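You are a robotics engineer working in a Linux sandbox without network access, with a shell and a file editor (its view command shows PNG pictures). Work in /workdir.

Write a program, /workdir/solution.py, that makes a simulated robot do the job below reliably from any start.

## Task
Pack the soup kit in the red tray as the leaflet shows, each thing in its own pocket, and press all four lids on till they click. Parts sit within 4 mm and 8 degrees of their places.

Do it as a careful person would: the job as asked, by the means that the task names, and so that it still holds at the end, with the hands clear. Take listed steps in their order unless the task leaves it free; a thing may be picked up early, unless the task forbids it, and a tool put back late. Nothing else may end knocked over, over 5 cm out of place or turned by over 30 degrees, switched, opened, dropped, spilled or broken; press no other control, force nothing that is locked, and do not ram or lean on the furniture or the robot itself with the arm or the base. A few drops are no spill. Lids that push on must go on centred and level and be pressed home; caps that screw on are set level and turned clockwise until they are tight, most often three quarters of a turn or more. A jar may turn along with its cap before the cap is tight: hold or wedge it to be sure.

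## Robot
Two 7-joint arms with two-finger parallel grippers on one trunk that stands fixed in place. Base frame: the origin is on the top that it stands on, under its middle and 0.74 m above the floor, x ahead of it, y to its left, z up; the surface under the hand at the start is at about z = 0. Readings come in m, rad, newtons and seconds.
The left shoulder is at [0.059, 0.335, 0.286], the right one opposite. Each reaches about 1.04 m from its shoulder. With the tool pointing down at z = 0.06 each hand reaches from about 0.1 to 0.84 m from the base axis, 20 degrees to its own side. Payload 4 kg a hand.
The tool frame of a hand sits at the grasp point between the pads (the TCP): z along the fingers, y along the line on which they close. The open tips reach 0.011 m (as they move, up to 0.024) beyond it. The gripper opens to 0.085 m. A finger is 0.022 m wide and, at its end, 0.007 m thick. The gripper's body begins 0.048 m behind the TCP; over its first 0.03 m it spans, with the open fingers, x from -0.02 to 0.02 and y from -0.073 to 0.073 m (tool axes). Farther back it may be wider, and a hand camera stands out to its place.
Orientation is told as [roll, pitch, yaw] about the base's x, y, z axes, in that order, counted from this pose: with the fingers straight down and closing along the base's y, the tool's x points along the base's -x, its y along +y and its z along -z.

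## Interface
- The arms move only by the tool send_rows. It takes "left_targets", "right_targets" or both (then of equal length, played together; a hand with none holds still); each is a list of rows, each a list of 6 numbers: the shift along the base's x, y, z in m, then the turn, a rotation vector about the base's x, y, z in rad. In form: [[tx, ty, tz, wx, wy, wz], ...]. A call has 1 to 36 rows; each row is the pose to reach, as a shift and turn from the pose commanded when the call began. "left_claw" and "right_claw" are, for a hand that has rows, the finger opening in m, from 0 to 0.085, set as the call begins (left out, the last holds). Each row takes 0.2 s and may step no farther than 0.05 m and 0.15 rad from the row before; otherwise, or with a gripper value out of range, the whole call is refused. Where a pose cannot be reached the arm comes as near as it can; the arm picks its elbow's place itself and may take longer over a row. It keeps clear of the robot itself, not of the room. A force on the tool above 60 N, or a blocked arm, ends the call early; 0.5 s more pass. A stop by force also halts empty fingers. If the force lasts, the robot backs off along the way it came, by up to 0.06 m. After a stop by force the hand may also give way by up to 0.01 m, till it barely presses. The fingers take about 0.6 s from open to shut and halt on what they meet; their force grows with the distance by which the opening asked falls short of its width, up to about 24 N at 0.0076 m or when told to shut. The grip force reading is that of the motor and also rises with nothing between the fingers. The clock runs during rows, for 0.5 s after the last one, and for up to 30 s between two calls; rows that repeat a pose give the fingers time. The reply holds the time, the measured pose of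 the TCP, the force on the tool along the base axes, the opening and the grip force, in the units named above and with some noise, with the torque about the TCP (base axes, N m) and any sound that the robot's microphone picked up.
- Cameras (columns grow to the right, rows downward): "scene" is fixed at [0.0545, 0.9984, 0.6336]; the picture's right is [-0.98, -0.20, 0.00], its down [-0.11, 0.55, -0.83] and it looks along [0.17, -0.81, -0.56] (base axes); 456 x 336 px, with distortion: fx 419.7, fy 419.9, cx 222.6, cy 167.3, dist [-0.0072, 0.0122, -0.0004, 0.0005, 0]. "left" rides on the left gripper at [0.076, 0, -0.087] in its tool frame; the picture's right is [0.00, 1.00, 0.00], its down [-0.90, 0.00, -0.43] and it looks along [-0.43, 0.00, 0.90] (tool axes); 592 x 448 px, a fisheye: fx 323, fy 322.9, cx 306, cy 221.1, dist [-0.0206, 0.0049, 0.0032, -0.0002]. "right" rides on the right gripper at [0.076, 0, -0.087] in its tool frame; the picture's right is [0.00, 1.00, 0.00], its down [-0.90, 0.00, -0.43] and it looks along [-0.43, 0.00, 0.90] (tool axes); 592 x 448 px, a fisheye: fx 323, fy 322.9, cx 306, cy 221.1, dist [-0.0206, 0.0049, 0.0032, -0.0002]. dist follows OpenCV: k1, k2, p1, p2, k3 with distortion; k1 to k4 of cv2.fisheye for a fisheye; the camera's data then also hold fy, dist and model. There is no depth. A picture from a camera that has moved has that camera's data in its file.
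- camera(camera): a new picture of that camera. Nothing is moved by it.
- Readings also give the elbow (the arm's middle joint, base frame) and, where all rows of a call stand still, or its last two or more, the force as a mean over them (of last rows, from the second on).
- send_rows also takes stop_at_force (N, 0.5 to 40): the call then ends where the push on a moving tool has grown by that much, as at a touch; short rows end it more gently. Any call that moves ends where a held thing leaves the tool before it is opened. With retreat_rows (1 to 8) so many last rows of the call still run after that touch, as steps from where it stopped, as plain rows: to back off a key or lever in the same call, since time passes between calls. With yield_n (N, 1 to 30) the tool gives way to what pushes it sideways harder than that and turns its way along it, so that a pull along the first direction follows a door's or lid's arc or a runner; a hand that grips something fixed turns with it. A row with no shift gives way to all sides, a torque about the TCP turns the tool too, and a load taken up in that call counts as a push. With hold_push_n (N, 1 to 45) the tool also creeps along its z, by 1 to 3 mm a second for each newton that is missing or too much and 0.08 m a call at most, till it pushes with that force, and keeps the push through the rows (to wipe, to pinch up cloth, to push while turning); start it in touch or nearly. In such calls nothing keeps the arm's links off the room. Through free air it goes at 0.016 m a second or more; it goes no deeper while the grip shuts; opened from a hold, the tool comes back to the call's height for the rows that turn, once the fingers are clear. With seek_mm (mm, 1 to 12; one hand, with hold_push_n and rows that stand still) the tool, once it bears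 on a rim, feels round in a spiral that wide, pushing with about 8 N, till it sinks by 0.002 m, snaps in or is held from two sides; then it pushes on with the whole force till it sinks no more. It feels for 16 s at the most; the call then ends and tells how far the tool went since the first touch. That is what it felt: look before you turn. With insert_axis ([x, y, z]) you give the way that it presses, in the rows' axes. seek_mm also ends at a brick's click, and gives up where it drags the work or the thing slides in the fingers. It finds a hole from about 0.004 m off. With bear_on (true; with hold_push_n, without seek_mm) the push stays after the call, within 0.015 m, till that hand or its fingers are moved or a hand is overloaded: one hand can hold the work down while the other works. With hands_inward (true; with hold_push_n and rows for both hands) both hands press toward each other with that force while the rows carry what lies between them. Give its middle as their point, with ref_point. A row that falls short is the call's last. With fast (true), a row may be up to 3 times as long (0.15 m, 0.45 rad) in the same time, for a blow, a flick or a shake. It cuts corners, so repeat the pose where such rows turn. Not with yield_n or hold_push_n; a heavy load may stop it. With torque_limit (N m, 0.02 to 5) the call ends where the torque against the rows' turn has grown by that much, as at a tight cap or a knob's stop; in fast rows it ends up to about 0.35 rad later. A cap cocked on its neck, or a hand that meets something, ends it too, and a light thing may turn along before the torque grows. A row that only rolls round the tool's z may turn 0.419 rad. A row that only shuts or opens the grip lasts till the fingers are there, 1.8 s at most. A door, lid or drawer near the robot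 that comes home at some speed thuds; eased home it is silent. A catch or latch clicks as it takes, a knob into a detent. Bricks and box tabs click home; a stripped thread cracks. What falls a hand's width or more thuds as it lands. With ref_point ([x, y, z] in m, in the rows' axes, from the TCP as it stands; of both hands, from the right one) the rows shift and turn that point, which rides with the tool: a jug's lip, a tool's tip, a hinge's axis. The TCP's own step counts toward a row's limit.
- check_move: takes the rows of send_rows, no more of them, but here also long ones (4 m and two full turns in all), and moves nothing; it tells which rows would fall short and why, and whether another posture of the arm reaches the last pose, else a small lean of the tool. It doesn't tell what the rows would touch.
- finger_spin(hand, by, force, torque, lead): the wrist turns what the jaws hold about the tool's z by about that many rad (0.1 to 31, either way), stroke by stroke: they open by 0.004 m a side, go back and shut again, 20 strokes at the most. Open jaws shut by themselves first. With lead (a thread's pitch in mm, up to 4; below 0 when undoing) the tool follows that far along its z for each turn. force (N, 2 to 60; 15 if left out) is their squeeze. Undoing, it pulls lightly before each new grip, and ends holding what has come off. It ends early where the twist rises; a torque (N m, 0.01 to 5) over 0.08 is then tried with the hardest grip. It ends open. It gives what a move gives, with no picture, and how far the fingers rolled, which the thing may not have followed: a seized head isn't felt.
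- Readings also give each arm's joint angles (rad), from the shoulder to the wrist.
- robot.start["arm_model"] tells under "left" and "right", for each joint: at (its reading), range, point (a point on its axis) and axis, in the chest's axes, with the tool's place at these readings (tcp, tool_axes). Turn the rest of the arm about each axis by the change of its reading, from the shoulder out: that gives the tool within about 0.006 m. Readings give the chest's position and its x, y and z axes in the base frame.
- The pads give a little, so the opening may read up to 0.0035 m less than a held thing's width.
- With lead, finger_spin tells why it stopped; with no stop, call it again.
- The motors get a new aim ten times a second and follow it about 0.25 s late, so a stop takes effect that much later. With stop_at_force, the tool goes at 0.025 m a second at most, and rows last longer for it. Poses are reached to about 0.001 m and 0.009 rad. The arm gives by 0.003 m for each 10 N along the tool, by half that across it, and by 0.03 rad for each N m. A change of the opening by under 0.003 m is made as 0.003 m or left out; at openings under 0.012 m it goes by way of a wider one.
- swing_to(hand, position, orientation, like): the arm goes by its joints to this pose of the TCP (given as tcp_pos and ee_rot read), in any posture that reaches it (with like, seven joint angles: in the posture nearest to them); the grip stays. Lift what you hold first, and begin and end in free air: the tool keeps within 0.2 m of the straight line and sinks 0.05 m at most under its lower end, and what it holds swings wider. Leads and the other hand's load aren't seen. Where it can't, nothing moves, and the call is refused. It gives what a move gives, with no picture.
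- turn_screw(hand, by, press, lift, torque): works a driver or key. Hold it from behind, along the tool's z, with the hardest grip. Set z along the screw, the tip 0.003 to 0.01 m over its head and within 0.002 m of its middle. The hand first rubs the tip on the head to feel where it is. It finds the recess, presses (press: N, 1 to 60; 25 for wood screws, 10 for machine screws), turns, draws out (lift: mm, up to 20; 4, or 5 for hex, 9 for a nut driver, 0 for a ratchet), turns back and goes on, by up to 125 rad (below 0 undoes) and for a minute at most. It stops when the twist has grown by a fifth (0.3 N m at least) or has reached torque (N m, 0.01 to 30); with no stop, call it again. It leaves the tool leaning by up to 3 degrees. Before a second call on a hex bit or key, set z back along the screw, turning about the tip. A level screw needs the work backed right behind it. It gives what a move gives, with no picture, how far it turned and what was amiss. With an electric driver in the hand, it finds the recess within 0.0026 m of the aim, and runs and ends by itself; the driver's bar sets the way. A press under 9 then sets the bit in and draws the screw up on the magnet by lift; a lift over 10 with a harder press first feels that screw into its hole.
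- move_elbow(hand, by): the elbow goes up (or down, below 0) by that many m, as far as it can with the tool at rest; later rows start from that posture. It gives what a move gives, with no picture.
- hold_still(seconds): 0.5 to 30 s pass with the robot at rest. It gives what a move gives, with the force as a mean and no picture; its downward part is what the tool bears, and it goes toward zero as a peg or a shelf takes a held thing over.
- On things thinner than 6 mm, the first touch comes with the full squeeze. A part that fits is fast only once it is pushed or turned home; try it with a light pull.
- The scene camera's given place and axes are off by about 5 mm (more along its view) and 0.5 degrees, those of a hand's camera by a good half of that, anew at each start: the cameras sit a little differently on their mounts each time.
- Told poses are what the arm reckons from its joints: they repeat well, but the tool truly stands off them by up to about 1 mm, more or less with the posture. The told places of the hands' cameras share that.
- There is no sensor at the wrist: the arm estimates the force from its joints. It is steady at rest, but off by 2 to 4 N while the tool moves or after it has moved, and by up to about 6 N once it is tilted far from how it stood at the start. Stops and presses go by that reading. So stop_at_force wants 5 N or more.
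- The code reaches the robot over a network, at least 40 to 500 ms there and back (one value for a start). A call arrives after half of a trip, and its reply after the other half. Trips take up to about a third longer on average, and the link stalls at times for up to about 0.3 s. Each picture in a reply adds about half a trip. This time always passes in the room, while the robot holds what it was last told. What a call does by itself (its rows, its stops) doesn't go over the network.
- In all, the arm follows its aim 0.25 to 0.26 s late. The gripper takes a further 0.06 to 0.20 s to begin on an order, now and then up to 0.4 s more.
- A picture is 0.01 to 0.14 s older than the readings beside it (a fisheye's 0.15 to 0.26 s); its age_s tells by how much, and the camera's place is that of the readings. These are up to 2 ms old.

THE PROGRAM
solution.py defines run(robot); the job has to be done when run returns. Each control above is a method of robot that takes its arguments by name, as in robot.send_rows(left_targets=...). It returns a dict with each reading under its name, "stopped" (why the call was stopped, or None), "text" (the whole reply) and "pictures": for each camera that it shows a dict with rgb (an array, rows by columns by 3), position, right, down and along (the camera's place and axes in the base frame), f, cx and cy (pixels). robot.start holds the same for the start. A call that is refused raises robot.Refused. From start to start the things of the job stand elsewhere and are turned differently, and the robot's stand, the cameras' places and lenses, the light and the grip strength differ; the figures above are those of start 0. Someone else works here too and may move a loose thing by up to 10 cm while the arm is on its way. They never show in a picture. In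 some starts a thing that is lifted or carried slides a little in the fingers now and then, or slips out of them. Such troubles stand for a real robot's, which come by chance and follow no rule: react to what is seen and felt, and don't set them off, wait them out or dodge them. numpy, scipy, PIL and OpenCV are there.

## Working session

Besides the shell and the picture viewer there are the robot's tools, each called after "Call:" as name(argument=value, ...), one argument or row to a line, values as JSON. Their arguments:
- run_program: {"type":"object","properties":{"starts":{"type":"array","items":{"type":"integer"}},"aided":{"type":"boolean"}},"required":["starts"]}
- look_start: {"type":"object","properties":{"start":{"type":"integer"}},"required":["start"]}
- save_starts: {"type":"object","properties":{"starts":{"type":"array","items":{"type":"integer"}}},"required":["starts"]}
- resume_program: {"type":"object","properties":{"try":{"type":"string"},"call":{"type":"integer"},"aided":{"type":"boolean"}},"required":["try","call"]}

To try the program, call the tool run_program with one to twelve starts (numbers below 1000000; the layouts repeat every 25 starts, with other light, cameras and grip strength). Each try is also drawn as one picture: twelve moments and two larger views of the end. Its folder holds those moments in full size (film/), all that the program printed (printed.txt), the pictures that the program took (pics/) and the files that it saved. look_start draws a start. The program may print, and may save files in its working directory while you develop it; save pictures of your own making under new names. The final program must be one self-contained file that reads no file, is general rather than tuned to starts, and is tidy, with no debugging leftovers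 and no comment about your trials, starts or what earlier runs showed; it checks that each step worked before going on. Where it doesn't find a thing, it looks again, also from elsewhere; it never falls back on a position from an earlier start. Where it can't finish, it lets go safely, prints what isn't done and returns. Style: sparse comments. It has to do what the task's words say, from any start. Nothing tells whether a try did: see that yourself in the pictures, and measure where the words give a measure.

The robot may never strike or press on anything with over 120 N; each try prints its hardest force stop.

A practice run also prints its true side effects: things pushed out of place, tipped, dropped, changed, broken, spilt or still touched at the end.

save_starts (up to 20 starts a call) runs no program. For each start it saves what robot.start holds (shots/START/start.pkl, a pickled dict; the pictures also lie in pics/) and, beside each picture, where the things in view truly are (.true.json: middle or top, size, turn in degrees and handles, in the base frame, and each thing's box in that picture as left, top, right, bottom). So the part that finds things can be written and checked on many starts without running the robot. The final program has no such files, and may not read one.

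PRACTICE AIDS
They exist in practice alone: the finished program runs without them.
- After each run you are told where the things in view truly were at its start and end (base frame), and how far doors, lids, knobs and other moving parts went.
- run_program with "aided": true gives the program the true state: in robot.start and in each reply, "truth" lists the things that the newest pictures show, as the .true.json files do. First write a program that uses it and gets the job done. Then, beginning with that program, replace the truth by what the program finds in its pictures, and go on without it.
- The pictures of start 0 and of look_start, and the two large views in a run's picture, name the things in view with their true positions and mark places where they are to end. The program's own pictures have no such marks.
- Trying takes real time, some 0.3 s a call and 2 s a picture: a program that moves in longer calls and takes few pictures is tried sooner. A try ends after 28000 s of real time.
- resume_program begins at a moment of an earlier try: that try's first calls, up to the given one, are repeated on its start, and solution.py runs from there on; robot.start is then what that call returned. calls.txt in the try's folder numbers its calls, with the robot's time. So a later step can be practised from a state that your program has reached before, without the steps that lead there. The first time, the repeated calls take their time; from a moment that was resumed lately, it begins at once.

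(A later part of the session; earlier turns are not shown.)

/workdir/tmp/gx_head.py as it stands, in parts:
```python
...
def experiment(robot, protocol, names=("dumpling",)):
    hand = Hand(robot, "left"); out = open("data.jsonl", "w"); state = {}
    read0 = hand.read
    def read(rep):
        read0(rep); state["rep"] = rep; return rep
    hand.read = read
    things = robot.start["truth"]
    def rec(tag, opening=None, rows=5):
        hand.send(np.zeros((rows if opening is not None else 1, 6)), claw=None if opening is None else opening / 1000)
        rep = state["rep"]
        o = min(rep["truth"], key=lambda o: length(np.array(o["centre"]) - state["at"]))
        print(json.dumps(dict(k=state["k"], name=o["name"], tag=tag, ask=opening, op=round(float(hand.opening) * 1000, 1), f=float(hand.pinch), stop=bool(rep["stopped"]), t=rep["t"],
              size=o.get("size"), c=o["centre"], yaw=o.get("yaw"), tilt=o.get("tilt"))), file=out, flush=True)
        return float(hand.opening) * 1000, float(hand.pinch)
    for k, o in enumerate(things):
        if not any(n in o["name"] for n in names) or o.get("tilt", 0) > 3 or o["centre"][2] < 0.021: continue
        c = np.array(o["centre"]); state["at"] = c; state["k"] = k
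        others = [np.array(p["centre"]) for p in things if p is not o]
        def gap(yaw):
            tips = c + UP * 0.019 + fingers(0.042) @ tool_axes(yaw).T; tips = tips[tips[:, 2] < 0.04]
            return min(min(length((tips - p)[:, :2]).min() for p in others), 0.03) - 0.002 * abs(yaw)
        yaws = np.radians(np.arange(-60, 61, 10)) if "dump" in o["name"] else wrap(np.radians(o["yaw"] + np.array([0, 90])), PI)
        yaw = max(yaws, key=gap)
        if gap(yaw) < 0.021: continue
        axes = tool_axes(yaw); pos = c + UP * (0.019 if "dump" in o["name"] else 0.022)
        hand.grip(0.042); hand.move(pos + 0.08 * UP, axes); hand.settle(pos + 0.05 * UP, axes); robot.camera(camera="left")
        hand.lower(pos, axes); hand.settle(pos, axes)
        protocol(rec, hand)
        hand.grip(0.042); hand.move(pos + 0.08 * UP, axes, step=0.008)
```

Call:
run_program(
  starts=[302,311,316,277],
  aided=true,
)

```text
start 302: the program ran to its end; ended at 233 s after 150 calls; force stops 0; side effects: none; picture: runs/066_start302/film.png
truly, at the start (base frame, m): black soup ball middle [0.241, 0.297, 0.023], turned -178.0 degrees; black soup ball middle [0.229, 0.407, 0.023], turned -93.0 degrees; black soup ball middle [0.23, 0.482, 0.023], turned -78.0 degrees; white fish ball middle [0.14, 0.251, 0.013], turned -62.0 degrees; white fish ball middle [0.312, 0.407, 0.023], turned -78.0 degrees; white fish ball middle [0.139, 0.367, 0.013], turned 59.0 degrees; fried tofu piece middle [0.42, 0.342, 0.022], turned -81.0 degrees; fried tofu piece middle [0.421, 0.458, 0.022], turned 1.0 degrees; dumpling middle [0.358, 0.358, 0.024], turned -28.0 degrees; dumpling middle [0.486, 0.427, 0.024], turned -129.0 degrees; small lime middle [0.368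, 0.499, 0.023], turned -15.0 degrees; braised quail egg middle [0.487, 0.498, 0.022], turned -144.0 degrees; white seasoning pot middle [0.232, 0.17, 0.023], turned -90.0 degrees; yellow seasoning pot middle [0.179, 0.098, 0.018], turned 44.0 degrees; blue seasoning pot middle [0.138, 0.451, 0.013], turned 123.0 degrees; pot lid middle [0.278, -0.056, 0.015], turned -152.0 degrees
truly, at the end (base frame, m): black soup ball middle [0.241, 0.297, 0.023], turned -178.0 degrees; black soup ball middle [0.229, 0.407, 0.023], turned -93.0 degrees; black soup ball middle [0.23, 0.482, 0.023], turned -78.0 degrees; white fish ball middle [0.14, 0.251, 0.013], turned -62.0 degrees; white fish ball middle [0.312, 0.407, 0.023], turned -78.0 degrees; white fish ball middle [0.139, 0.367, 0.013], turned 59.0 degrees; fried tofu piece middle [0.42, 0.342, 0.022], turned -81.0 degrees; fried tofu piece middle [0.421, 0.458, 0.022], turned 1.0 degrees; dumpling middle [0.358, 0.358, 0.024], turned -27.0 degrees; dumpling middle [0.486, 0.427, 0.024], turned -130.0 degrees; small lime middle [0.368, 0.499, 0.023], turned -15.0 degrees; braised quail egg middle [0.487, 0.498, 0.022], turned -144.0 degrees; white seasoning pot middle [0.232, 0.17, 0.023], turned -90.0 degrees; yellow seasoning pot middle [0.178, 0.098, 0.018], turned 44.0 degrees; blue seasoning pot middle [0.138, 0.451, 0.013], turned 123.0 degrees; pot lid middle [0.278, -0.056, 0.015], turned -152.0 degrees

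start 311: the program ran to its end; ended at 235 s after 183 calls; force stops 0; side effects: none; picture: runs/066_start311/film.png
truly, at the start (base frame, m): black soup ball middle [0.197, 0.509, 0.023], turned -155.0 degrees; black soup ball middle [0.139, 0.307, 0.013], turned -89.0 degrees; black soup ball middle [0.151, 0.254, 0.013], turned -75.0 degrees; white fish ball middle [0.311, 0.335, 0.023], turned -89.0 degrees; white fish ball middle [0.312, 0.408, 0.023], turned -78.0 degrees; white fish ball middle [0.31, 0.479, 0.023], turned -83.0 degrees; fried tofu piece middle [0.361, 0.378, 0.022], turned -68.0 degrees; fried tofu piece middle [0.418, 0.39, 0.022], turned -169.0 degrees; dumpling middle [0.472, 0.33, 0.024], turned -91.0 degrees; dumpling middle [0.478, 0.556, 0.015], turned -7.0 degrees; small lime middle [0.377, 0.443, 0.023], turned -136.0 degrees; braised quail egg middle [0.499, 0.438, 0.022], turned 150.0 degrees; white seasoning pot middle [0.216, 0.287, 0.023], turned -108.0 degrees; yellow seasoning pot middle [0.166, 0.146, 0.013], turned 166.0 degrees; blue seasoning pot middle [0.138, 0.421, 0.013], turned 81.0 degrees; pot lid middle [0.206, 0.008, 0.015], turned 43.0 degrees
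truly, at the end (base frame, m): black soup ball middle [0.197, 0.509, 0.023], turned -155.0 degrees; black soup ball middle [0.139, 0.307, 0.013], turned -89.0 degrees; black soup ball middle [0.151, 0.254, 0.013], turned -75.0 degrees; white fish ball middle [0.311, 0.335, 0.023], turned -89.0 degrees; white fish ball middle [0.312, 0.408, 0.023], turned -78.0 degrees; white fish ball middle [0.31, 0.479, 0.023], turned -83.0 degrees; fried tofu piece middle [0.361, 0.378, 0.022], turned -68.0 degrees; fried tofu piece middle [0.418, 0.39, 0.022], turned -169.0 degrees; dumpling middle [0.472, 0.33, 0.024], turned -91.0 degrees; dumpling middle [0.478, 0.556, 0.015], turned -7.0 degrees; small lime middle [0.377, 0.443, 0.023], turned -136.0 degrees; braised quail egg middle [0.499, 0.438, 0.022], turned 150.0 degrees; white seasoning pot middle [0.216, 0.287, 0.023], turned -108.0 degrees; yellow seasoning pot middle [0.166, 0.146, 0.013], turned 166.0 degrees; blue seasoning pot middle [0.138, 0.421, 0.013], turned 81.0 degrees; pot lid middle [0.206, 0.008, 0.015], turned 43.0 degrees

start 316: the program ran to its end; ended at 238 s after 150 calls; force stops 0; side effects: kt dumpling0 broken; picture: runs/066_start316/film.png
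truly, at the start (base frame, m): black soup ball middle [0.205, 0.332, 0.023], turned 48.0 degrees; black soup ball middle [0.136, 0.507, 0.013], turned -27.0 degrees; black soup ball middle [0.23, 0.482, 0.023], turned -78.0 degrees; white fish ball middle [0.311, 0.334, 0.023], turned -89.0 degrees; white fish ball middle [0.312, 0.407, 0.023], turned -78.0 degrees; white fish ball middle [0.31, 0.479, 0.023], turned -83.0 degrees; fried tofu piece middle [0.403, 0.354, 0.022], turned -23.0 degrees; fried tofu piece middle [0.391, 0.404, 0.022], turned -99.0 degrees; dumpling middle [0.473, 0.33, 0.024], turned -91.0 degrees; dumpling middle [0.483, 0.389, 0.024], turned 77.0 degrees; small lime middle [0.322, 0.541, 0.013], turned 46.0 degrees; braised quail egg middle [0.483, 0.512, 0.022], turned -43.0 degrees; white seasoning pot middle [0.216, 0.172, 0.023], turned -167.0 degrees; yellow seasoning pot middle [0.163, -0.056, 0.013], turned 147.0 degrees; blue seasoning pot middle [0.181, 0.239, 0.019], turned -40.0 degrees; pot lid middle [0.097, 0.147, 0.005], turned -70.0 degrees
truly, at the end (base frame, m): black soup ball middle [0.205, 0.332, 0.023], turned 48.0 degrees; black soup ball middle [0.136, 0.507, 0.013], turned -27.0 degrees; black soup ball middle [0.23, 0.482, 0.023], turned -78.0 degrees; white fish ball middle [0.311, 0.334, 0.023], turned -89.0 degrees; white fish ball middle [0.312, 0.407, 0.023], turned -78.0 degrees; white fish ball middle [0.31, 0.479, 0.023], turned -83.0 degrees; fried tofu piece middle [0.403, 0.354, 0.022], turned -23.0 degrees; fried tofu piece middle [0.391, 0.404, 0.022], turned -99.0 degrees; dumpling middle [0.473, 0.329, 0.024], turned -92.0 degrees; dumpling middle [0.483, 0.389, 0.024], turned 75.0 degrees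; small lime middle [0.322, 0.541, 0.013], turned 46.0 degrees; braised quail egg middle [0.483, 0.512, 0.022], turned -43.0 degrees; white seasoning pot middle [0.216, 0.172, 0.023], turned -167.0 degrees; yellow seasoning pot middle [0.163, -0.056, 0.013], turned 147.0 degrees; blue seasoning pot middle [0.18, 0.239, 0.019], turned -39.0 degrees; pot lid middle [0.097, 0.147, 0.005], turned -70.0 degrees

start 277: the program ran to its end; ended at 222 s after 156 calls; force stops 0; side effects: kt dumpling0 broken; picture: runs/066_start277/film.png
truly, at the start (base frame, m): black soup ball middle [0.241, 0.297, 0.023], turned -178.0 degrees; black soup ball middle [0.229, 0.407, 0.023], turned -93.0 degrees; black soup ball middle [0.23, 0.482, 0.023], turned -78.0 degrees; white fish ball middle [0.14, 0.251, 0.013], turned -62.0 degrees; white fish ball middle [0.312, 0.407, 0.023], turned -78.0 degrees; white fish ball middle [0.139, 0.367, 0.013], turned 59.0 degrees; fried tofu piece middle [0.42, 0.342, 0.022], turned -81.0 degrees; fried tofu piece middle [0.421, 0.458, 0.022], turned 1.0 degrees; dumpling middle [0.358, 0.358, 0.024], turned -28.0 degrees; dumpling middle [0.486, 0.427, 0.024], turned -129.0 degrees; small lime middle [0.368, 0.499, 0.023], turned -15.0 degrees; braised quail egg middle [0.487, 0.498, 0.022], turned -144.0 degrees; white seasoning pot middle [0.232, 0.17, 0.023], turned -90.0 degrees; yellow seasoning pot middle [0.179, 0.098, 0.018], turned 44.0 degrees; blue seasoning pot middle [0.138, 0.451, 0.013], turned 123.0 degrees; pot lid middle [0.278, -0.056, 0.015], turned -152.0 degrees
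truly, at the end (base frame, m): black soup ball middle [0.241, 0.297, 0.023], turned -178.0 degrees; black soup ball middle [0.229, 0.407, 0.023], turned -93.0 degrees; black soup ball middle [0.23, 0.482, 0.023], turned -78.0 degrees; white fish ball middle [0.14, 0.251, 0.013], turned -62.0 degrees; white fish ball middle [0.312, 0.407, 0.023], turned -78.0 degrees; white fish ball middle [0.139, 0.367, 0.013], turned 59.0 degrees; fried tofu piece middle [0.42, 0.342, 0.022], turned -81.0 degrees; fried tofu piece middle [0.421, 0.458, 0.022], turned 1.0 degrees; dumpling middle [0.358, 0.358, 0.024], turned -27.0 degrees; dumpling middle [0.486, 0.428, 0.024], turned -130.0 degrees; small lime middle [0.368, 0.499, 0.023], turned -15.0 degrees; braised quail egg middle [0.487, 0.498, 0.022], turned -144.0 degrees; white seasoning pot middle [0.232, 0.17, 0.023], turned -90.0 degrees; yellow seasoning pot middle [0.178, 0.098, 0.018], turned 44.0 degrees; blue seasoning pot middle [0.138, 0.451, 0.013], turned 123.0 degrees; pot lid middle [0.278, -0.056, 0.015], turned -152.0 degrees
```

```bash
cd /workdir; cat > tmp/gxs.py <<'E'
import json,sys,glob,itertools
for f in sorted(glob.glob('/workdir/runs/%s*/data.jsonl'%sys.argv[1])):
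    D=[json.loads(l) for l in open(f)]
    for k,g in itertools.groupby(D,lambda d:d['k']):
        g=list(g); print('==',f.split('/')[-2],k,g[0]['name'],'sizes',{tuple(d['size']) for d in g})
        line='';last=None
        for d in g:
            if d['tag']=='open': line+=' | '; continue
            if d['tag']!=last: line+='\n  '+d['tag']+': '; last=d['tag']
            line+=('%s%.1f/%.1f '%('!' if d['stop'] else '',d['op'],d['f']))
        print(line[1:])
E
python3 tmp/gxs.py 066
```

```text
== 066_start277 8 dumpling sizes {(0.03, 0.03, 0.028)}
  a: 30.5/0.1 28.0/0.8 28.0/0.9 28.0/1.4  | 30.8/0.0 28.0/1.2 28.0/0.6 28.0/0.5  | 30.8/0.2 28.3/1.1 28.3/0.5 28.3/0.1  | 31.1/0.0 26.9/2.4 26.9/1.9 26.9/2.2  | 
  b: 29.7/0.2 26.3/2.5 26.3/2.5 26.3/2.5  | 30.0/0.1 !26.9/0.1 27.2/0.2 27.2/0.2  | 29.1/0.0 26.3/0.2 26.3/0.4 26.3/0.8  | 29.1/0.0 26.3/0.9 26.3/0.2 26.3/0.8  | 
  a2: 30.5/0.0 27.2/0.0 27.2/0.1 27.2/0.0  | 
  c: 28.3/0.0 25.5/1.9 25.5/0.9 25.5/0.6  | 28.3/0.1 26.0/0.8 26.0/1.1 26.0/0.1  | 28.8/0.0 26.0/1.1 26.0/0.4 26.0/0.8  | 
  a3: 30.8/0.1 28.0/0.0 28.0/0.1 28.0/0.1  | 
== 066_start277 9 dumpling sizes {(0.03, 0.03, 0.028)}
  a: 30.8/0.0 28.0/0.1 28.0/0.6 28.0/0.8  | 30.8/0.1 28.3/0.2 28.3/0.3 28.3/0.4  | 30.0/0.1 27.7/0.5 27.7/1.1 27.7/1.2  | 30.5/0.1 27.7/0.8 28.0/0.8 28.0/1.3  | 
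  b: 29.7/0.1 27.2/1.4 27.2/1.1 27.2/0.8  | 30.0/0.1 26.0/2.5 26.0/2.6 26.0/2.4  | 29.7/0.0 27.2/1.6 27.2/1.3 27.2/1.1  | 29.7/0.0 27.2/1.0 27.2/1.0 27.2/1.3  | 
  a2: 31.1/0.1 26.3/2.0 26.3/2.2 26.3/1.9  | 
  c: 28.3/0.6 26.0/2.6 26.0/1.4 26.0/1.6  | 28.8/0.5 26.0/2.2 26.0/2.6 26.0/2.9  | 28.3/0.3 25.5/2.4 25.5/3.6 25.5/2.5  | 
  a3: 30.0/0.0 27.7/0.4 27.7/1.0 27.7/1.2  | 
== 066_start302 8 dumpling sizes {(0.03, 0.03, 0.028)}
  a: 30.4/0.1 28.1/0.7 28.1/0.3 28.1/1.0  | 30.8/0.1 28.1/0.9 28.1/0.7 28.1/1.6  | 30.8/0.0 28.4/0.7 28.4/0.4 28.4/0.5  | 31.1/0.1 !27.5/0.1 27.5/0.1 27.5/0.1  | 
  b: 29.5/0.1 26.8/0.2 26.8/0.9 26.8/0.2  | 29.5/0.2 26.8/0.4 26.8/0.6 26.8/0.3  | 30.1/0.1 27.2/0.0 27.2/0.2 27.2/0.6  | 30.1/0.1 27.2/0.0 27.2/0.0 27.2/0.3  | 
  a2: 31.1/0.1 28.1/0.0 28.1/0.1 28.1/0.0  | 
  c: 29.2/0.1 26.5/1.0 26.5/0.8 26.5/0.3  | 28.4/0.1 25.9/1.1 25.9/1.6 25.9/1.2  | 28.4/0.2 25.9/1.1 25.9/1.2 25.9/0.5  | 
  a3: 30.8/0.1 27.5/0.1 27.5/0.0 27.5/0.0  | 
== 066_start302 9 dumpling sizes {(0.03, 0.03, 0.028)}
  a: 30.8/0.0 28.1/0.6 28.1/1.0 28.1/0.1  | 30.8/0.1 28.4/0.6 28.4/0.1 28.4/0.2  | 31.1/0.0 28.4/0.0 28.4/0.6 28.4/0.3  | 30.1/0.0 27.5/0.2 27.5/0.7 27.5/0.9  | 
  b: 29.2/0.1 27.2/0.8 27.2/1.6 27.2/1.2  | 29.5/0.1 27.2/1.3 27.2/1.3 27.2/1.6  | 30.1/0.2 27.5/0.6 27.5/1.7 27.5/0.8  | 29.2/0.2 26.8/1.6 26.8/1.4 26.8/1.9  | 
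  a2: 30.4/0.0 28.1/0.5 28.1/1.0 28.1/0.4  | 
  c: 28.8/0.3 26.8/1.2 26.8/1.4 26.8/1.9  | 28.4/0.3 26.5/2.2 26.5/2.3 26.5/2.1  | 29.2/0.2 26.8/1.3 26.8/1.5 26.8/0.6  | 
  a3: 30.4/0.0 27.5/1.0 27.5/1.4 27.5/0.6  | 
== 066_start311 8 dumpling sizes {(0.03, 0.03, 0.028)}
  a: 30.4/0.1 27.6/0.1 27.6/0.0 27.6/0.1  | 30.4/0.0 27.6/0.1 27.6/0.1 27.6/0.0  | 30.4/0.1 27.6/0.1 27.6/0.1 27.6/0.0  | 30.4/0.0 27.6/0.1 27.6/0.1 27.6/0.0  | 
  b: 29.6/0.1 26.4/0.0 26.4/0.0 26.4/0.0  | 29.6/0.1 26.4/0.2 26.4/0.0 26.4/0.1  | 29.6/0.0 26.4/0.0 26.4/0.0 26.4/0.0  | 29.6/0.1 26.4/0.0 26.4/0.0 26.4/0.0  | 
  a2: 30.4/0.0 27.6/0.1 27.6/0.0 27.6/0.0  | 
  c: 28.3/0.1 25.6/0.0 25.6/0.0 25.6/0.0  | 28.3/0.0 25.6/0.1 25.6/0.1 25.6/0.0  | 28.3/0.0 25.6/0.0 25.6/0.2 25.6/0.2  | 
  a3: 30.4/0.1 27.6/0.1 27.6/0.0 27.6/0.0  | 
== 066_start316 8 dumpling sizes {(0.03, 0.03, 0.028)}
  a: 30.4/0.1 28.0/1.1 28.0/0.9 28.0/0.5  | 30.8/0.0 28.4/0.5 28.4/1.3 28.4/0.7  | 31.2/0.1 !28.4/0.1 28.4/0.0 28.4/0.2  | 30.4/0.0 27.6/0.3 27.6/0.3 27.6/0.5  | 
  b: 29.5/0.1 26.7/0.3 26.7/0.5 26.7/0.7  | 29.5/0.1 27.2/0.5 27.2/0.6 27.2/0.3  | 30.0/0.0 27.2/0.5 27.2/0.3 27.2/0.9  | 30.0/0.0 !26.5/0.1 26.7/0.2 26.7/0.6  | 
  a2: 30.8/0.0 27.6/0.0 27.6/0.1 27.6/0.0  | 
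  c: 28.8/0.0 26.0/1.0 26.0/0.9 26.0/0.9  | 28.8/0.0 26.5/0.3 26.0/0.5 26.0/0.5  | 29.3/0.0 26.5/0.2 26.5/0.6 26.5/0.5  | 
  a3: 30.0/0.1 27.2/0.1 27.2/0.1 27.2/0.0  | 
== 066_start316 9 dumpling sizes {(0.03, 0.03, 0.028)}
  a: 30.4/0.0 27.6/1.1 27.6/0.5 27.6/0.5  | 30.4/0.1 27.6/0.5 27.6/0.9 27.6/0.6  | 30.8/0.1 28.0/0.5 28.0/0.4 28.0/0.3  | 30.8/0.1 28.0/0.2 28.0/0.4 28.0/0.6  | 
  b: 30.0/0.1 27.2/1.1 27.2/0.8 27.2/0.6  | 29.3/0.1 26.7/1.0 26.7/0.8 26.7/0.9  | 29.5/0.0 27.2/1.2 27.2/0.6 27.2/1.1  | 30.0/0.1 27.2/0.8 27.2/0.6 27.2/1.3  | 
  a2: 30.0/0.1 27.6/0.9 27.6/0.6 27.6/0.8  | 
  c: 28.4/0.5 26.5/1.6 26.5/1.4 26.5/1.8  | 29.3/0.0 26.7/1.6 26.7/1.3 26.7/2.0  | 28.4/0.3 26.5/1.5 26.5/1.8 26.5/1.9  | 
  a3: 31.2/0.0 28.4/1.0 28.4/0.5 28.4/0.9  | 
```

```bash
cd /workdir; cat > tmp/gx2.py <<'E'
def protocol(rec, hand):
    tofu = hand.pos[2] > 0.0435
    for _ in range(12 if tofu else 30):
        o, f = rec("t" if tofu else "d", 30.5 if tofu else 29.8)
        rec("t" if tofu else "d", o - 2.2); rec("t" if tofu else "d"); rec("t" if tofu else "d")
        rec("open", 42)
def run(robot): experiment(robot, protocol, ("dumpling", "tofu"))
E
sed -i 's/(0.019 if "dump" in o\["name"\] else 0.022)/(0.019 if "dump" in o["name"] else 0.025)/' tmp/gx_head.py
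sed -i 's/0.0435/0.045/' tmp/gx2.py
cat src/a_base.py src/b_hand.py tmp/gx_head.py tmp/gx2.py > solution.py
cat > tmp/gxt.py <<'E'
import json,sys,glob,itertools,numpy as np
np.set_printoptions(precision=1,suppress=True,linewidth=200)
for f in sorted(glob.glob('/workdir/runs/%s*/data.jsonl'%sys.argv[1])):
    D=[json.loads(l) for l in open(f)]
    for k,g in itertools.groupby(D,lambda d:d['k']):
        g=list(g); C=[g[i:i+5] for i in range(0,len(g),5)]
        pre=np.array([c[0]['op'] for c in C]); o=np.array([c[3]['op'] for c in C]); F=np.array([np.mean([d['f'] for d in c[1:4]]) for c in C])
        q=lambda x:np.percentile(x,[0,10,50,90,100])
        print(f.split('/')[-2][9:],g[0]['name'][:4],'stops',sum(d['stop'] for d in g),'pre',q(pre),'step',q(pre-o),'F',q(F),'contact early/late %.1f %.1f'%((o+F/.85)[:6].mean(),(o+F/.85)[-6:].mean()))
E
```

```text
(no output)
```

Call:
run_program(
  starts=[302,316,277,324],
  aided=true,
)

```text
start 302: the program ran to its end; ended at 720 s after 464 calls; force stops 0; side effects: none; picture: runs/067_start302/film.png
truly, at the start (base frame, m): black soup ball middle [0.241, 0.297, 0.023], turned -178.0 degrees; black soup ball middle [0.229, 0.407, 0.023], turned -93.0 degrees; black soup ball middle [0.23, 0.482, 0.023], turned -78.0 degrees; white fish ball middle [0.14, 0.251, 0.013], turned -62.0 degrees; white fish ball middle [0.312, 0.407, 0.023], turned -78.0 degrees; white fish ball middle [0.139, 0.367, 0.013], turned 59.0 degrees; fried tofu piece middle [0.42, 0.342, 0.022], turned -81.0 degrees; fried tofu piece middle [0.421, 0.458, 0.022], turned 1.0 degrees; dumpling middle [0.358, 0.358, 0.024], turned -28.0 degrees; dumpling middle [0.486, 0.427, 0.024], turned -129.0 degrees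; small lime middle [0.368, 0.499, 0.023], turned -15.0 degrees; braised quail egg middle [0.487, 0.498, 0.022], turned -144.0 degrees; white seasoning pot middle [0.232, 0.17, 0.023], turned -90.0 degrees; yellow seasoning pot middle [0.179, 0.098, 0.018], turned 44.0 degrees; blue seasoning pot middle [0.138, 0.451, 0.013], turned 123.0 degrees; pot lid middle [0.278, -0.056, 0.015], turned -152.0 degrees
truly, at the end (base frame, m): black soup ball middle [0.241, 0.297, 0.023], turned -178.0 degrees; black soup ball middle [0.229, 0.407, 0.023], turned -93.0 degrees; black soup ball middle [0.23, 0.482, 0.023], turned -78.0 degrees; white fish ball middle [0.14, 0.251, 0.013], turned -62.0 degrees; white fish ball middle [0.312, 0.407, 0.023], turned -78.0 degrees; white fish ball middle [0.139, 0.367, 0.013], turned 59.0 degrees; fried tofu piece middle [0.42, 0.342, 0.022], turned -81.0 degrees; fried tofu piece middle [0.422, 0.458, 0.022], turned 1.0 degrees; dumpling middle [0.357, 0.358, 0.024], turned -27.0 degrees; dumpling middle [0.485, 0.428, 0.024], turned -130.0 degrees; small lime middle [0.368, 0.499, 0.023], turned -15.0 degrees; braised quail egg middle [0.487, 0.498, 0.022], turned -144.0 degrees; white seasoning pot middle [0.232, 0.17, 0.023], turned -90.0 degrees; yellow seasoning pot middle [0.177, 0.098, 0.018], turned 43.0 degrees; blue seasoning pot middle [0.138, 0.451, 0.013], turned 123.0 degrees; pot lid middle [0.278, -0.056, 0.015], turned -152.0 degrees

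start 316: the program ran to its end; ended at 709 s after 471 calls; force stops 0; side effects: none; picture: runs/067_start316/film.png
truly, at the start (base frame, m): black soup ball middle [0.205, 0.332, 0.023], turned 48.0 degrees; black soup ball middle [0.136, 0.507, 0.013], turned -27.0 degrees; black soup ball middle [0.23, 0.482, 0.023], turned -78.0 degrees; white fish ball middle [0.311, 0.334, 0.023], turned -89.0 degrees; white fish ball middle [0.312, 0.407, 0.023], turned -78.0 degrees; white fish ball middle [0.31, 0.479, 0.023], turned -83.0 degrees; fried tofu piece middle [0.403, 0.354, 0.022], turned -23.0 degrees; fried tofu piece middle [0.391, 0.404, 0.022], turned -99.0 degrees; dumpling middle [0.473, 0.33, 0.024], turned -91.0 degrees; dumpling middle [0.483, 0.389, 0.024], turned 77.0 degrees; small lime middle [0.322, 0.541, 0.013], turned 46.0 degrees; braised quail egg middle [0.483, 0.512, 0.022], turned -43.0 degrees; white seasoning pot middle [0.216, 0.172, 0.023], turned -167.0 degrees; yellow seasoning pot middle [0.163, -0.056, 0.013], turned 147.0 degrees; blue seasoning pot middle [0.181, 0.239, 0.019], turned -40.0 degrees; pot lid middle [0.097, 0.147, 0.005], turned -70.0 degrees
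truly, at the end (base frame, m): black soup ball middle [0.205, 0.332, 0.023], turned 48.0 degrees; black soup ball middle [0.136, 0.507, 0.013], turned -27.0 degrees; black soup ball middle [0.23, 0.482, 0.023], turned -78.0 degrees; white fish ball middle [0.311, 0.334, 0.023], turned -89.0 degrees; white fish ball middle [0.312, 0.407, 0.023], turned -78.0 degrees; white fish ball middle [0.31, 0.479, 0.023], turned -83.0 degrees; fried tofu piece middle [0.403, 0.354, 0.022], turned -23.0 degrees; fried tofu piece middle [0.391, 0.404, 0.022], turned -99.0 degrees; dumpling middle [0.472, 0.33, 0.024], turned -92.0 degrees; dumpling middle [0.483, 0.389, 0.024], turned 75.0 degrees; small lime middle [0.322, 0.541, 0.013], turned 46.0 degrees; braised quail egg middle [0.483, 0.512, 0.022], turned -43.0 degrees; white seasoning pot middle [0.216, 0.172, 0.023], turned -167.0 degrees; yellow seasoning pot middle [0.163, -0.056, 0.013], turned 147.0 degrees; blue seasoning pot middle [0.179, 0.239, 0.018], turned -37.0 degrees; pot lid middle [0.097, 0.147, 0.005], turned -70.0 degrees

start 277: the program ran to its end; ended at 672 s after 468 calls; force stops 0; side effects: none; picture: runs/067_start277/film.png
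truly, at the start (base frame, m): black soup ball middle [0.241, 0.297, 0.023], turned -178.0 degrees; black soup ball middle [0.229, 0.407, 0.023], turned -93.0 degrees; black soup ball middle [0.23, 0.482, 0.023], turned -78.0 degrees; white fish ball middle [0.14, 0.251, 0.013], turned -62.0 degrees; white fish ball middle [0.312, 0.407, 0.023], turned -78.0 degrees; white fish ball middle [0.139, 0.367, 0.013], turned 59.0 degrees; fried tofu piece middle [0.42, 0.342, 0.022], turned -81.0 degrees; fried tofu piece middle [0.421, 0.458, 0.022], turned 1.0 degrees; dumpling middle [0.358, 0.358, 0.024], turned -28.0 degrees; dumpling middle [0.486, 0.427, 0.024], turned -129.0 degrees; small lime middle [0.368, 0.499, 0.023], turned -15.0 degrees; braised quail egg middle [0.487, 0.498, 0.022], turned -144.0 degrees; white seasoning pot middle [0.232, 0.17, 0.023], turned -90.0 degrees; yellow seasoning pot middle [0.179, 0.098, 0.018], turned 44.0 degrees; blue seasoning pot middle [0.138, 0.451, 0.013], turned 123.0 degrees; pot lid middle [0.278, -0.056, 0.015], turned -152.0 degrees
truly, at the end (base frame, m): black soup ball middle [0.241, 0.297, 0.023], turned -178.0 degrees; black soup ball middle [0.229, 0.407, 0.023], turned -93.0 degrees; black soup ball middle [0.23, 0.482, 0.023], turned -78.0 degrees; white fish ball middle [0.14, 0.251, 0.013], turned -62.0 degrees; white fish ball middle [0.312, 0.407, 0.023], turned -78.0 degrees; white fish ball middle [0.139, 0.367, 0.013], turned 59.0 degrees; fried tofu piece middle [0.42, 0.342, 0.022], turned -81.0 degrees; fried tofu piece middle [0.421, 0.458, 0.022], turned 1.0 degrees; dumpling middle [0.358, 0.358, 0.024], turned -27.0 degrees; dumpling middle [0.486, 0.428, 0.024], turned -130.0 degrees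; small lime middle [0.368, 0.499, 0.023], turned -15.0 degrees; braised quail egg middle [0.487, 0.498, 0.022], turned -144.0 degrees; white seasoning pot middle [0.232, 0.17, 0.023], turned -90.0 degrees; yellow seasoning pot middle [0.177, 0.098, 0.018], turned 43.0 degrees; blue seasoning pot middle [0.138, 0.451, 0.013], turned 123.0 degrees; pot lid middle [0.278, -0.056, 0.015], turned -152.0 degrees

start 324: the program ran to its end; ended at 673 s after 473 calls; force stops 0; side effects: none; picture: runs/067_start324/film.png
truly, at the start (base frame, m): black soup ball middle [0.164, 0.45, 0.013], turned 1.0 degrees; black soup ball middle [0.147, 0.243, 0.013], turned -1.0 degrees; black soup ball middle [0.23, 0.482, 0.023], turned -78.0 degrees; white fish ball middle [0.311, 0.334, 0.023], turned -89.0 degrees; white fish ball middle [0.312, 0.407, 0.023], turned -78.0 degrees; white fish ball middle [0.148, 0.358, 0.013], turned -159.0 degrees; fried tofu piece middle [0.391, 0.321, 0.022], turned 109.0 degrees; fried tofu piece middle [0.406, 0.453, 0.022], turned -72.0 degrees; dumpling middle [0.457, 0.356, 0.024], turned 107.0 degrees; dumpling middle [0.501, 0.413, 0.024], turned 61.0 degrees; small lime middle [0.387, 0.533, 0.013], turned -39.0 degrees; braised quail egg middle [0.507, 0.512, 0.022], turned -95.0 degrees; white seasoning pot middle [0.232, 0.17, 0.023], turned -90.0 degrees; yellow seasoning pot middle [0.179, -0.036, 0.018], turned -150.0 degrees; blue seasoning pot middle [0.22, 0.419, 0.023], turned 137.0 degrees; pot lid middle [0.26, -0.082, 0.015], turned 43.0 degrees
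truly, at the end (base frame, m): black soup ball middle [0.164, 0.45, 0.013], turned 1.0 degrees; black soup ball middle [0.147, 0.243, 0.013], turned -1.0 degrees; black soup ball middle [0.23, 0.482, 0.023], turned -78.0 degrees; white fish ball middle [0.311, 0.334, 0.023], turned -89.0 degrees; white fish ball middle [0.312, 0.407, 0.023], turned -78.0 degrees; white fish ball middle [0.148, 0.358, 0.013], turned -159.0 degrees; fried tofu piece middle [0.392, 0.321, 0.022], turned 109.0 degrees; fried tofu piece middle [0.406, 0.454, 0.022], turned -72.0 degrees; dumpling middle [0.458, 0.356, 0.024], turned 105.0 degrees; dumpling middle [0.502, 0.414, 0.024], turned 62.0 degrees; small lime middle [0.387, 0.533, 0.013], turned -39.0 degrees; braised quail egg middle [0.507, 0.512, 0.022], turned -95.0 degrees; white seasoning pot middle [0.232, 0.17, 0.023], turned -90.0 degrees; yellow seasoning pot middle [0.177, -0.036, 0.018], turned -149.0 degrees; blue seasoning pot middle [0.22, 0.419, 0.023], turned 136.0 degrees; pot lid middle [0.26, -0.082, 0.015], turned 43.0 degrees
```

```bash
cd /workdir; python3 tmp/gxt.py 067
```

```text
277 frie stops 0 pre [30.5 30.5 30.8 31.1 31.1] step [2.5 2.8 2.8 2.8 2.8] F [0.9 1.  1.3 1.6 1.8] contact early/late 29.5 29.4
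277 frie stops 0 pre [30.  30.  30.6 30.8 31.1] step [2.3 2.3 2.5 2.8 2.8] F [1.1 1.1 1.2 1.5 1.6] contact early/late 29.5 29.5
277 dump stops 0 pre [29.7 29.7 30.  30.5 30.5] step [2.3 2.3 2.3 2.5 2.8] F [0.7 0.9 1.2 1.5 1.7] contact early/late 29.0 29.1
277 dump stops 0 pre [29.7 29.7 30.  30.5 30.5] step [2.3 2.3 2.5 2.8 2.8] F [0.4 0.8 1.1 1.5 1.8] contact early/late 28.7 28.7
302 frie stops 1 pre [30.4 30.4 30.8 30.8 31.1] step [2.3 2.3 2.7 3.3 3.3] F [0.  0.  0.1 1.1 1.5] contact early/late 28.9 27.8
302 frie stops 0 pre [30.1 30.1 30.8 31.1 31.1] step [2.3 2.3 2.7 2.7 2.9] F [0.9 0.9 1.2 1.4 1.5] contact early/late 29.5 29.4
302 dump stops 1 pre [29.5 29.5 30.1 30.4 30.4] step [1.7 2.3 2.7 2.9 2.9] F [0.1 0.5 0.9 1.3 1.5] contact early/late 29.0 28.0
302 dump stops 0 pre [29.5 29.5 30.1 30.4 30.4] step [2.3 2.3 2.6 2.9 2.9] F [0.5 0.6 0.8 1.2 1.4] contact early/late 28.4 28.5
316 frie stops 1 pre [30.4 30.4 30.8 31.2 31.2] step [1.6 2.4 2.6 2.8 2.8] F [0.6 0.8 1.1 1.3 1.4] contact early/late 29.3 29.5
316 frie stops 1 pre [30.  30.4 30.8 31.2 31.2] step [1.6 2.4 2.6 2.8 2.8] F [0.1 0.7 1.  1.3 1.4] contact early/late 29.4 29.2
316 dump stops 0 pre [29.5 29.5 30.  30.4 30.4] step [1.9 1.9 2.3 2.4 2.4] F [0.7 0.9 1.1 1.6 1.7] contact early/late 28.9 29.0
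316 dump stops 0 pre [29.5 29.5 30.  30.4 30.4] step [2.3 2.3 2.8 2.8 2.8] F [0.4 0.5 0.7 1.1 1.2] contact early/late 28.3 28.3
324 frie stops 0 pre [30.  30.  30.5 30.8 30.8] step [2.4 2.4 2.4 2.5 2.7] F [1.  1.1 1.2 1.6 1.7] contact early/late 29.6 29.5
324 frie stops 0 pre [30.  30.5 30.6 30.8 30.8] step [2.4 2.4 2.5 3.  3. ] F [0.8 1.  1.3 1.6 1.6] contact early/late 29.5 29.5
324 dump stops 0 pre [29.2 29.7 30.  30.5 30.5] step [1.9 2.4 2.5 3.  3. ] F [0.2 0.5 0.8 1.  1.4] contact early/late 28.4 28.1
324 dump stops 0 pre [29.7 29.7 30.  30.5 30.5] step [2.4 2.4 2.4 2.5 2.5] F [0.8 1.  1.3 1.5 1.6] contact early/late 29.1 29.2
```

```bash
cd /workdir; python3 - <<'E'
import json,glob,numpy as np,collections
for f in sorted(glob.glob('runs/06[67]*/data.jsonl')):
    D=[json.loads(l) for l in open(f)]
    for i,d in enumerate(D):
        if d['stop'] or (d['ask'] and d['ask']<29 and d['op']<d['ask']-1.2):
            print(f[5:17],d['name'][:4],' '.join('%s>%.1f/%.1f%s(%.2f)'%(e['ask'] and round(e['ask'],1),e['op'],e['f'],'!'*e['stop'],e['t']-D[j-1]['t']) for j,e in list(enumerate(D))[i-1:i+3]))
for f in sorted(glob.glob('runs/067*/data.jsonl')):
    D=[json.loads(l) for l in open(f)]
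    dt=[D[i]['t']-D[i-1]['t'] for i in range(1,len(D)) if D[i]['ask'] and D[i]['ask']<29.4]
    print(np.percentile(dt,[0,10,50,90,97,100]).round(2))
    c=collections.Counter((D[i-1]['op'],D[i]['op']) for i in range(1,len(D)) if D[i]['ask'] and D[i]['ask']<29.4); print(sorted(c.items()))
E
```

```text
066_start277 dump 29.5>30.0/0.1(1.80) 26.8>26.9/0.1!(1.50) None>27.2/0.2(0.70) None>27.2/0.2(0.80)
066_start277 dump 30.5>31.1/0.1(1.80) 27.8>26.3/2.0(1.60) None>26.3/2.2(0.70) None>26.3/1.9(0.80)
066_start302 dump 30.5>31.1/0.1(2.10) 27.8>27.5/0.1!(1.90) None>27.5/0.1(0.80) None>27.5/0.1(0.90)
066_start316 dump 30.5>31.2/0.1(1.90) 27.8>28.4/0.1!(1.90) None>28.4/0.0(0.90) None>28.4/0.2(0.90)
066_start316 dump 29.5>30.0/0.0(1.90) 26.8>26.5/0.1!(1.80) None>26.7/0.2(0.80) None>26.7/0.6(0.90)
067_start302 frie 30.5>30.4/0.2(1.90) 28.2>28.1/0.2!(1.50) None>28.1/0.1(0.80) None>28.1/0.1(0.90)
067_start302 dump 29.8>30.1/0.0(1.90) 27.9>28.4/0.0!(1.40) None>28.4/0.1(0.90) None>28.4/0.2(0.80)
067_start316 frie 30.5>30.4/0.0(1.80) 28.2>29.5/0.0!(1.50) None>28.8/1.0(0.80) None>28.8/0.9(0.90)
067_start316 frie 30.5>30.4/0.0(1.90) 28.2>28.8/0.1!(1.40) None>28.8/0.0(0.90) None>28.8/0.1(0.90)
[1.5 1.5 1.6 1.6 1.8 1.8]
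[((29.7, 27.2), 21), ((30.0, 27.2), 4), ((30.0, 27.7), 27), ((30.5, 27.7), 12), ((30.5, 28.0), 6), ((30.8, 28.0), 9), ((30.8, 28.3), 1), ((31.1, 28.3), 4)]
[1.4  1.6  1.7  1.77 1.9  1.9 ]
[((29.5, 26.8), 4), ((29.5, 27.2), 14), ((30.1, 27.2), 13), ((30.1, 27.5), 16), ((30.1, 28.4), 1), ((30.4, 27.5), 14), ((30.4, 28.1), 5), ((30.8, 27.5), 4), ((30.8, 28.1), 9), ((30.8, 28.4), 1), ((31.1, 28.4), 3)]
[1.4  1.6  1.7  1.77 1.85 1.9 ]
[((29.5, 26.7), 4), ((29.5, 27.2), 13), ((29.5, 27.6), 5), ((30.0, 27.2), 5), ((30.0, 27.6), 17), ((30.0, 28.0), 3), ((30.4, 27.6), 10), ((30.4, 28.0), 11), ((30.4, 28.8), 1), ((30.4, 29.5), 1), ((30.8, 28.0), 5), ((30.8, 28.4), 4), ((31.2, 28.4), 5)]
[1.5  1.5  1.6  1.6  1.65 1.7 ]
[((29.2, 26.7), 2), ((29.7, 26.7), 2), ((29.7, 27.3), 18), ((30.0, 27.3), 6), ((30.0, 27.5), 22), ((30.5, 27.5), 9), ((30.5, 28.1), 15), ((30.8, 28.1), 3), ((30.8, 28.4), 7)]
```

```bash
cd /workdir; cat > tmp/gx3.py <<'E'
N = [0]
def protocol(rec, hand):
    tofu = hand.pos[2] > 0.045; N[0] += 1
    contact = 29.5 if tofu else 28.8; last = []
    for _ in range(60):
        if N[0] % 2:
            o, f = rec("row1", contact + 1.0)
            rec("row1", o - 2.2, 1); o, f = rec("row1")
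        else:
            rec("long", contact - 1.1); rec("long"); o, f = rec("long")
        last = (last + [o + f / 0.85 if f > 0.25 else o - 0.3])[-3:]
        if len(last) == 3 and max(last) < contact - 0.6: contact = np.mean(last); last = []
        rec("open", 40, 3)
def run(robot): experiment(robot, protocol, ("dumpling", "tofu"))
E
cat src/a_base.py src/b_hand.py tmp/gx_head.py tmp/gx3.py > solution.py
cat > tmp/gxu.py <<'E'
import json,sys,glob,itertools,numpy as np
np.set_printoptions(precision=1,suppress=True,linewidth=200)
for f in sorted(glob.glob('/workdir/runs/%s*/data.jsonl'%sys.argv[1])):
    D=[json.loads(l) for l in open(f)]
    for k,g in itertools.groupby(D,lambda d:d['k']):
        g=list(g); C=[g[i:i+4] for i in range(0,len(g),4)]
        o=np.array([c[2]['op'] for c in C]); F=np.array([np.mean([d['f'] for d in c[1:3]]) for c in C])
        q=lambda x:np.percentile(x,[0,10,50,90,100])
        print(f.split('/')[-2][9:],g[0]['name'][:4],g[0]['tag'],'stops',[i for i,c in enumerate(C) if any(d['stop'] for d in c)],'o',q(o),'F',q(F),'contact',(o+F/.85).reshape(-1,10).mean(1))
E
```

```text
(no output)
```

Call:
run_program(
  starts=[302,316,309,304],
  aided=true,
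)

```text
start 302: the program ran to its end; ended at 1419 s after 1007 calls; force stops 0; side effects: none; picture: runs/068_start302/film.png
truly, at the start (base frame, m): black soup ball middle [0.241, 0.297, 0.023], turned -178.0 degrees; black soup ball middle [0.229, 0.407, 0.023], turned -93.0 degrees; black soup ball middle [0.23, 0.482, 0.023], turned -78.0 degrees; white fish ball middle [0.14, 0.251, 0.013], turned -62.0 degrees; white fish ball middle [0.312, 0.407, 0.023], turned -78.0 degrees; white fish ball middle [0.139, 0.367, 0.013], turned 59.0 degrees; fried tofu piece middle [0.42, 0.342, 0.022], turned -81.0 degrees; fried tofu piece middle [0.421, 0.458, 0.022], turned 1.0 degrees; dumpling middle [0.358, 0.358, 0.024], turned -28.0 degrees; dumpling middle [0.486, 0.427, 0.024], turned -129.0 degrees; small lime middle [0.368, 0.499, 0.023], turned -15.0 degrees; braised quail egg middle [0.487, 0.498, 0.022], turned -144.0 degrees; white seasoning pot middle [0.232, 0.17, 0.023], turned -90.0 degrees; yellow seasoning pot middle [0.179, 0.098, 0.018], turned 44.0 degrees; blue seasoning pot middle [0.138, 0.451, 0.013], turned 123.0 degrees; pot lid middle [0.278, -0.056, 0.015], turned -152.0 degrees
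truly, at the end (base frame, m): black soup ball middle [0.241, 0.297, 0.023], turned -178.0 degrees; black soup ball middle [0.229, 0.407, 0.023], turned -93.0 degrees; black soup ball middle [0.23, 0.482, 0.023], turned -78.0 degrees; white fish ball middle [0.14, 0.251, 0.013], turned -62.0 degrees; white fish ball middle [0.312, 0.407, 0.023], turned -78.0 degrees; white fish ball middle [0.139, 0.367, 0.013], turned 59.0 degrees; fried tofu piece middle [0.42, 0.343, 0.022], turned -81.0 degrees; fried tofu piece middle [0.421, 0.458, 0.022], turned 1.0 degrees; dumpling middle [0.357, 0.358, 0.024], turned -26.0 degrees; dumpling middle [0.487, 0.427, 0.024], turned -130.0 degrees; small lime middle [0.368, 0.499, 0.023], turned -15.0 degrees; braised quail egg middle [0.487, 0.498, 0.022], turned -144.0 degrees; white seasoning pot middle [0.232, 0.17, 0.023], turned -90.0 degrees; yellow seasoning pot middle [0.174, 0.099, 0.018], turned 41.0 degrees; blue seasoning pot middle [0.138, 0.451, 0.013], turned 123.0 degrees; pot lid middle [0.278, -0.056, 0.015], turned -152.0 degrees

start 316: the program ran to its end; ended at 1380 s after 1002 calls; force stops 0; side effects: kt tofu1 broken; kt dumpling1 broken; picture: runs/068_start316/film.png
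truly, at the start (base frame, m): black soup ball middle [0.205, 0.332, 0.023], turned 48.0 degrees; black soup ball middle [0.136, 0.507, 0.013], turned -27.0 degrees; black soup ball middle [0.23, 0.482, 0.023], turned -78.0 degrees; white fish ball middle [0.311, 0.334, 0.023], turned -89.0 degrees; white fish ball middle [0.312, 0.407, 0.023], turned -78.0 degrees; white fish ball middle [0.31, 0.479, 0.023], turned -83.0 degrees; fried tofu piece middle [0.403, 0.354, 0.022], turned -23.0 degrees; fried tofu piece middle [0.391, 0.404, 0.022], turned -99.0 degrees; dumpling middle [0.473, 0.33, 0.024], turned -91.0 degrees; dumpling middle [0.483, 0.389, 0.024], turned 77.0 degrees; small lime middle [0.322, 0.541, 0.013], turned 46.0 degrees; braised quail egg middle [0.483, 0.512, 0.022], turned -43.0 degrees; white seasoning pot middle [0.216, 0.172, 0.023], turned -167.0 degrees; yellow seasoning pot middle [0.163, -0.056, 0.013], turned 147.0 degrees; blue seasoning pot middle [0.181, 0.239, 0.019], turned -40.0 degrees; pot lid middle [0.097, 0.147, 0.005], turned -70.0 degrees
truly, at the end (base frame, m): black soup ball middle [0.205, 0.332, 0.023], turned 48.0 degrees; black soup ball middle [0.136, 0.507, 0.013], turned -27.0 degrees; black soup ball middle [0.23, 0.482, 0.023], turned -78.0 degrees; white fish ball middle [0.311, 0.334, 0.023], turned -89.0 degrees; white fish ball middle [0.312, 0.407, 0.023], turned -78.0 degrees; white fish ball middle [0.31, 0.479, 0.023], turned -83.0 degrees; fried tofu piece middle [0.404, 0.354, 0.022], turned -23.0 degrees; fried tofu piece middle [0.39, 0.405, 0.022], turned -99.0 degrees; dumpling middle [0.472, 0.33, 0.024], turned -93.0 degrees; dumpling middle [0.483, 0.39, 0.024], turned 80.0 degrees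; small lime middle [0.322, 0.541, 0.013], turned 46.0 degrees; braised quail egg middle [0.483, 0.512, 0.022], turned -43.0 degrees; white seasoning pot middle [0.216, 0.172, 0.023], turned -167.0 degrees; yellow seasoning pot middle [0.163, -0.056, 0.013], turned 147.0 degrees; blue seasoning pot middle [0.177, 0.239, 0.018], turned -36.0 degrees; pot lid middle [0.097, 0.147, 0.005], turned -70.0 degrees

start 309: the program ran to its end; ended at 1301 s after 1010 calls; force stops 0; side effects: kt tofu1 broken; kt dumpling1 broken; picture: runs/068_start309/film.png
truly, at the start (base frame, m): black soup ball middle [0.262, 0.171, 0.023], turned 116.0 degrees; black soup ball middle [0.162, 0.33, 0.013], turned -155.0 degrees; black soup ball middle [0.229, 0.482, 0.023], turned -78.0 degrees; white fish ball middle [0.311, 0.335, 0.023], turned -89.0 degrees; white fish ball middle [0.312, 0.408, 0.023], turned -78.0 degrees; white fish ball middle [0.134, 0.493, 0.013], turned 24.0 degrees; fried tofu piece middle [0.391, 0.331, 0.022], turned -115.0 degrees; fried tofu piece middle [0.484, 0.516, 0.022], turned 97.0 degrees; dumpling middle [0.49, 0.323, 0.024], turned -74.0 degrees; dumpling middle [0.403, 0.41, 0.024], turned 77.0 degrees; small lime middle [0.348, 0.592, 0.013], turned -175.0 degrees; braised quail egg middle [0.574, 0.419, 0.012], turned -97.0 degrees; white seasoning pot middle [0.171, 0.419, 0.013], turned 71.0 degrees; yellow seasoning pot middle [0.213, 0.064, 0.023], turned 125.0 degrees; blue seasoning pot middle [0.183, 0.264, 0.02], turned -49.0 degrees; pot lid middle [0.216, -0.019, 0.015], turned 178.0 degrees
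truly, at the end (base frame, m): black soup ball middle [0.262, 0.171, 0.023], turned 116.0 degrees; black soup ball middle [0.162, 0.33, 0.013], turned -155.0 degrees; black soup ball middle [0.229, 0.482, 0.023], turned -78.0 degrees; white fish ball middle [0.311, 0.335, 0.023], turned -89.0 degrees; white fish ball middle [0.312, 0.408, 0.023], turned -78.0 degrees; white fish ball middle [0.134, 0.493, 0.013], turned 24.0 degrees; fried tofu piece middle [0.391, 0.331, 0.022], turned -115.0 degrees; fried tofu piece middle [0.484, 0.516, 0.022], turned 97.0 degrees; dumpling middle [0.489, 0.323, 0.024], turned -75.0 degrees; dumpling middle [0.402, 0.41, 0.024], turned 75.0 degrees; small lime middle [0.348, 0.592, 0.013], turned -175.0 degrees; braised quail egg middle [0.574, 0.419, 0.012], turned -97.0 degrees; white seasoning pot middle [0.171, 0.419, 0.013], turned 71.0 degrees; yellow seasoning pot middle [0.213, 0.064, 0.023], turned 125.0 degrees; blue seasoning pot middle [0.179, 0.264, 0.018], turned -46.0 degrees; pot lid middle [0.216, -0.019, 0.015], turned 178.0 degrees

start 304: the program ran to its end; ended at 1027 s after 756 calls; force stops 0; side effects: none; picture: runs/068_start304/film.png
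truly, at the start (base frame, m): black soup ball middle [0.245, 0.222, 0.023], turned 147.0 degrees; black soup ball middle [0.139, 0.264, 0.013], turned 106.0 degrees; black soup ball middle [0.15, 0.337, 0.013], turned -159.0 degrees; white fish ball middle [0.311, 0.335, 0.023], turned -89.0 degrees; white fish ball middle [0.312, 0.408, 0.023], turned -78.0 degrees; white fish ball middle [0.31, 0.479, 0.023], turned -83.0 degrees; fried tofu piece middle [0.391, 0.331, 0.022], turned -115.0 degrees; fried tofu piece middle [0.525, 0.42, 0.018], turned 176.0 degrees; dumpling middle [0.477, 0.361, 0.024], turned 132.0 degrees; dumpling middle [0.465, 0.414, 0.024], turned -2.0 degrees; small lime middle [0.369, 0.534, 0.013], turned -173.0 degrees; braised quail egg middle [0.489, 0.485, 0.022], turned -37.0 degrees; white seasoning pot middle [0.172, 0.2, 0.013], turned 44.0 degrees; yellow seasoning pot middle [0.131, -0.04, 0.013], turned 172.0 degrees; blue seasoning pot middle [0.244, 0.491, 0.023], turned -29.0 degrees; pot lid middle [0.134, 0.117, 0.005], turned -100.0 degrees
truly, at the end (base frame, m): black soup ball middle [0.245, 0.222, 0.023], turned 147.0 degrees; black soup ball middle [0.139, 0.264, 0.013], turned 106.0 degrees; black soup ball middle [0.15, 0.337, 0.013], turned -159.0 degrees; white fish ball middle [0.311, 0.335, 0.023], turned -89.0 degrees; white fish ball middle [0.312, 0.408, 0.023], turned -78.0 degrees; white fish ball middle [0.31, 0.479, 0.023], turned -83.0 degrees; fried tofu piece middle [0.398, 0.414, 0.022], turned -112.0 degrees; fried tofu piece middle [0.526, 0.42, 0.017], turned 179.0 degrees; dumpling middle [0.477, 0.361, 0.024], turned 131.0 degrees; dumpling middle [0.465, 0.414, 0.024], turned 1.0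 degrees; small lime middle [0.369, 0.534, 0.013], turned -173.0 degrees; braised quail egg middle [0.489, 0.485, 0.022], turned -37.0 degrees; white seasoning pot middle [0.172, 0.2, 0.013], turned 44.0 degrees; yellow seasoning pot middle [0.131, -0.04, 0.013], turned 172.0 degrees; blue seasoning pot middle [0.244, 0.491, 0.023], turned -29.0 degrees; pot lid middle [0.134, 0.117, 0.005], turned -100.0 degrees
```

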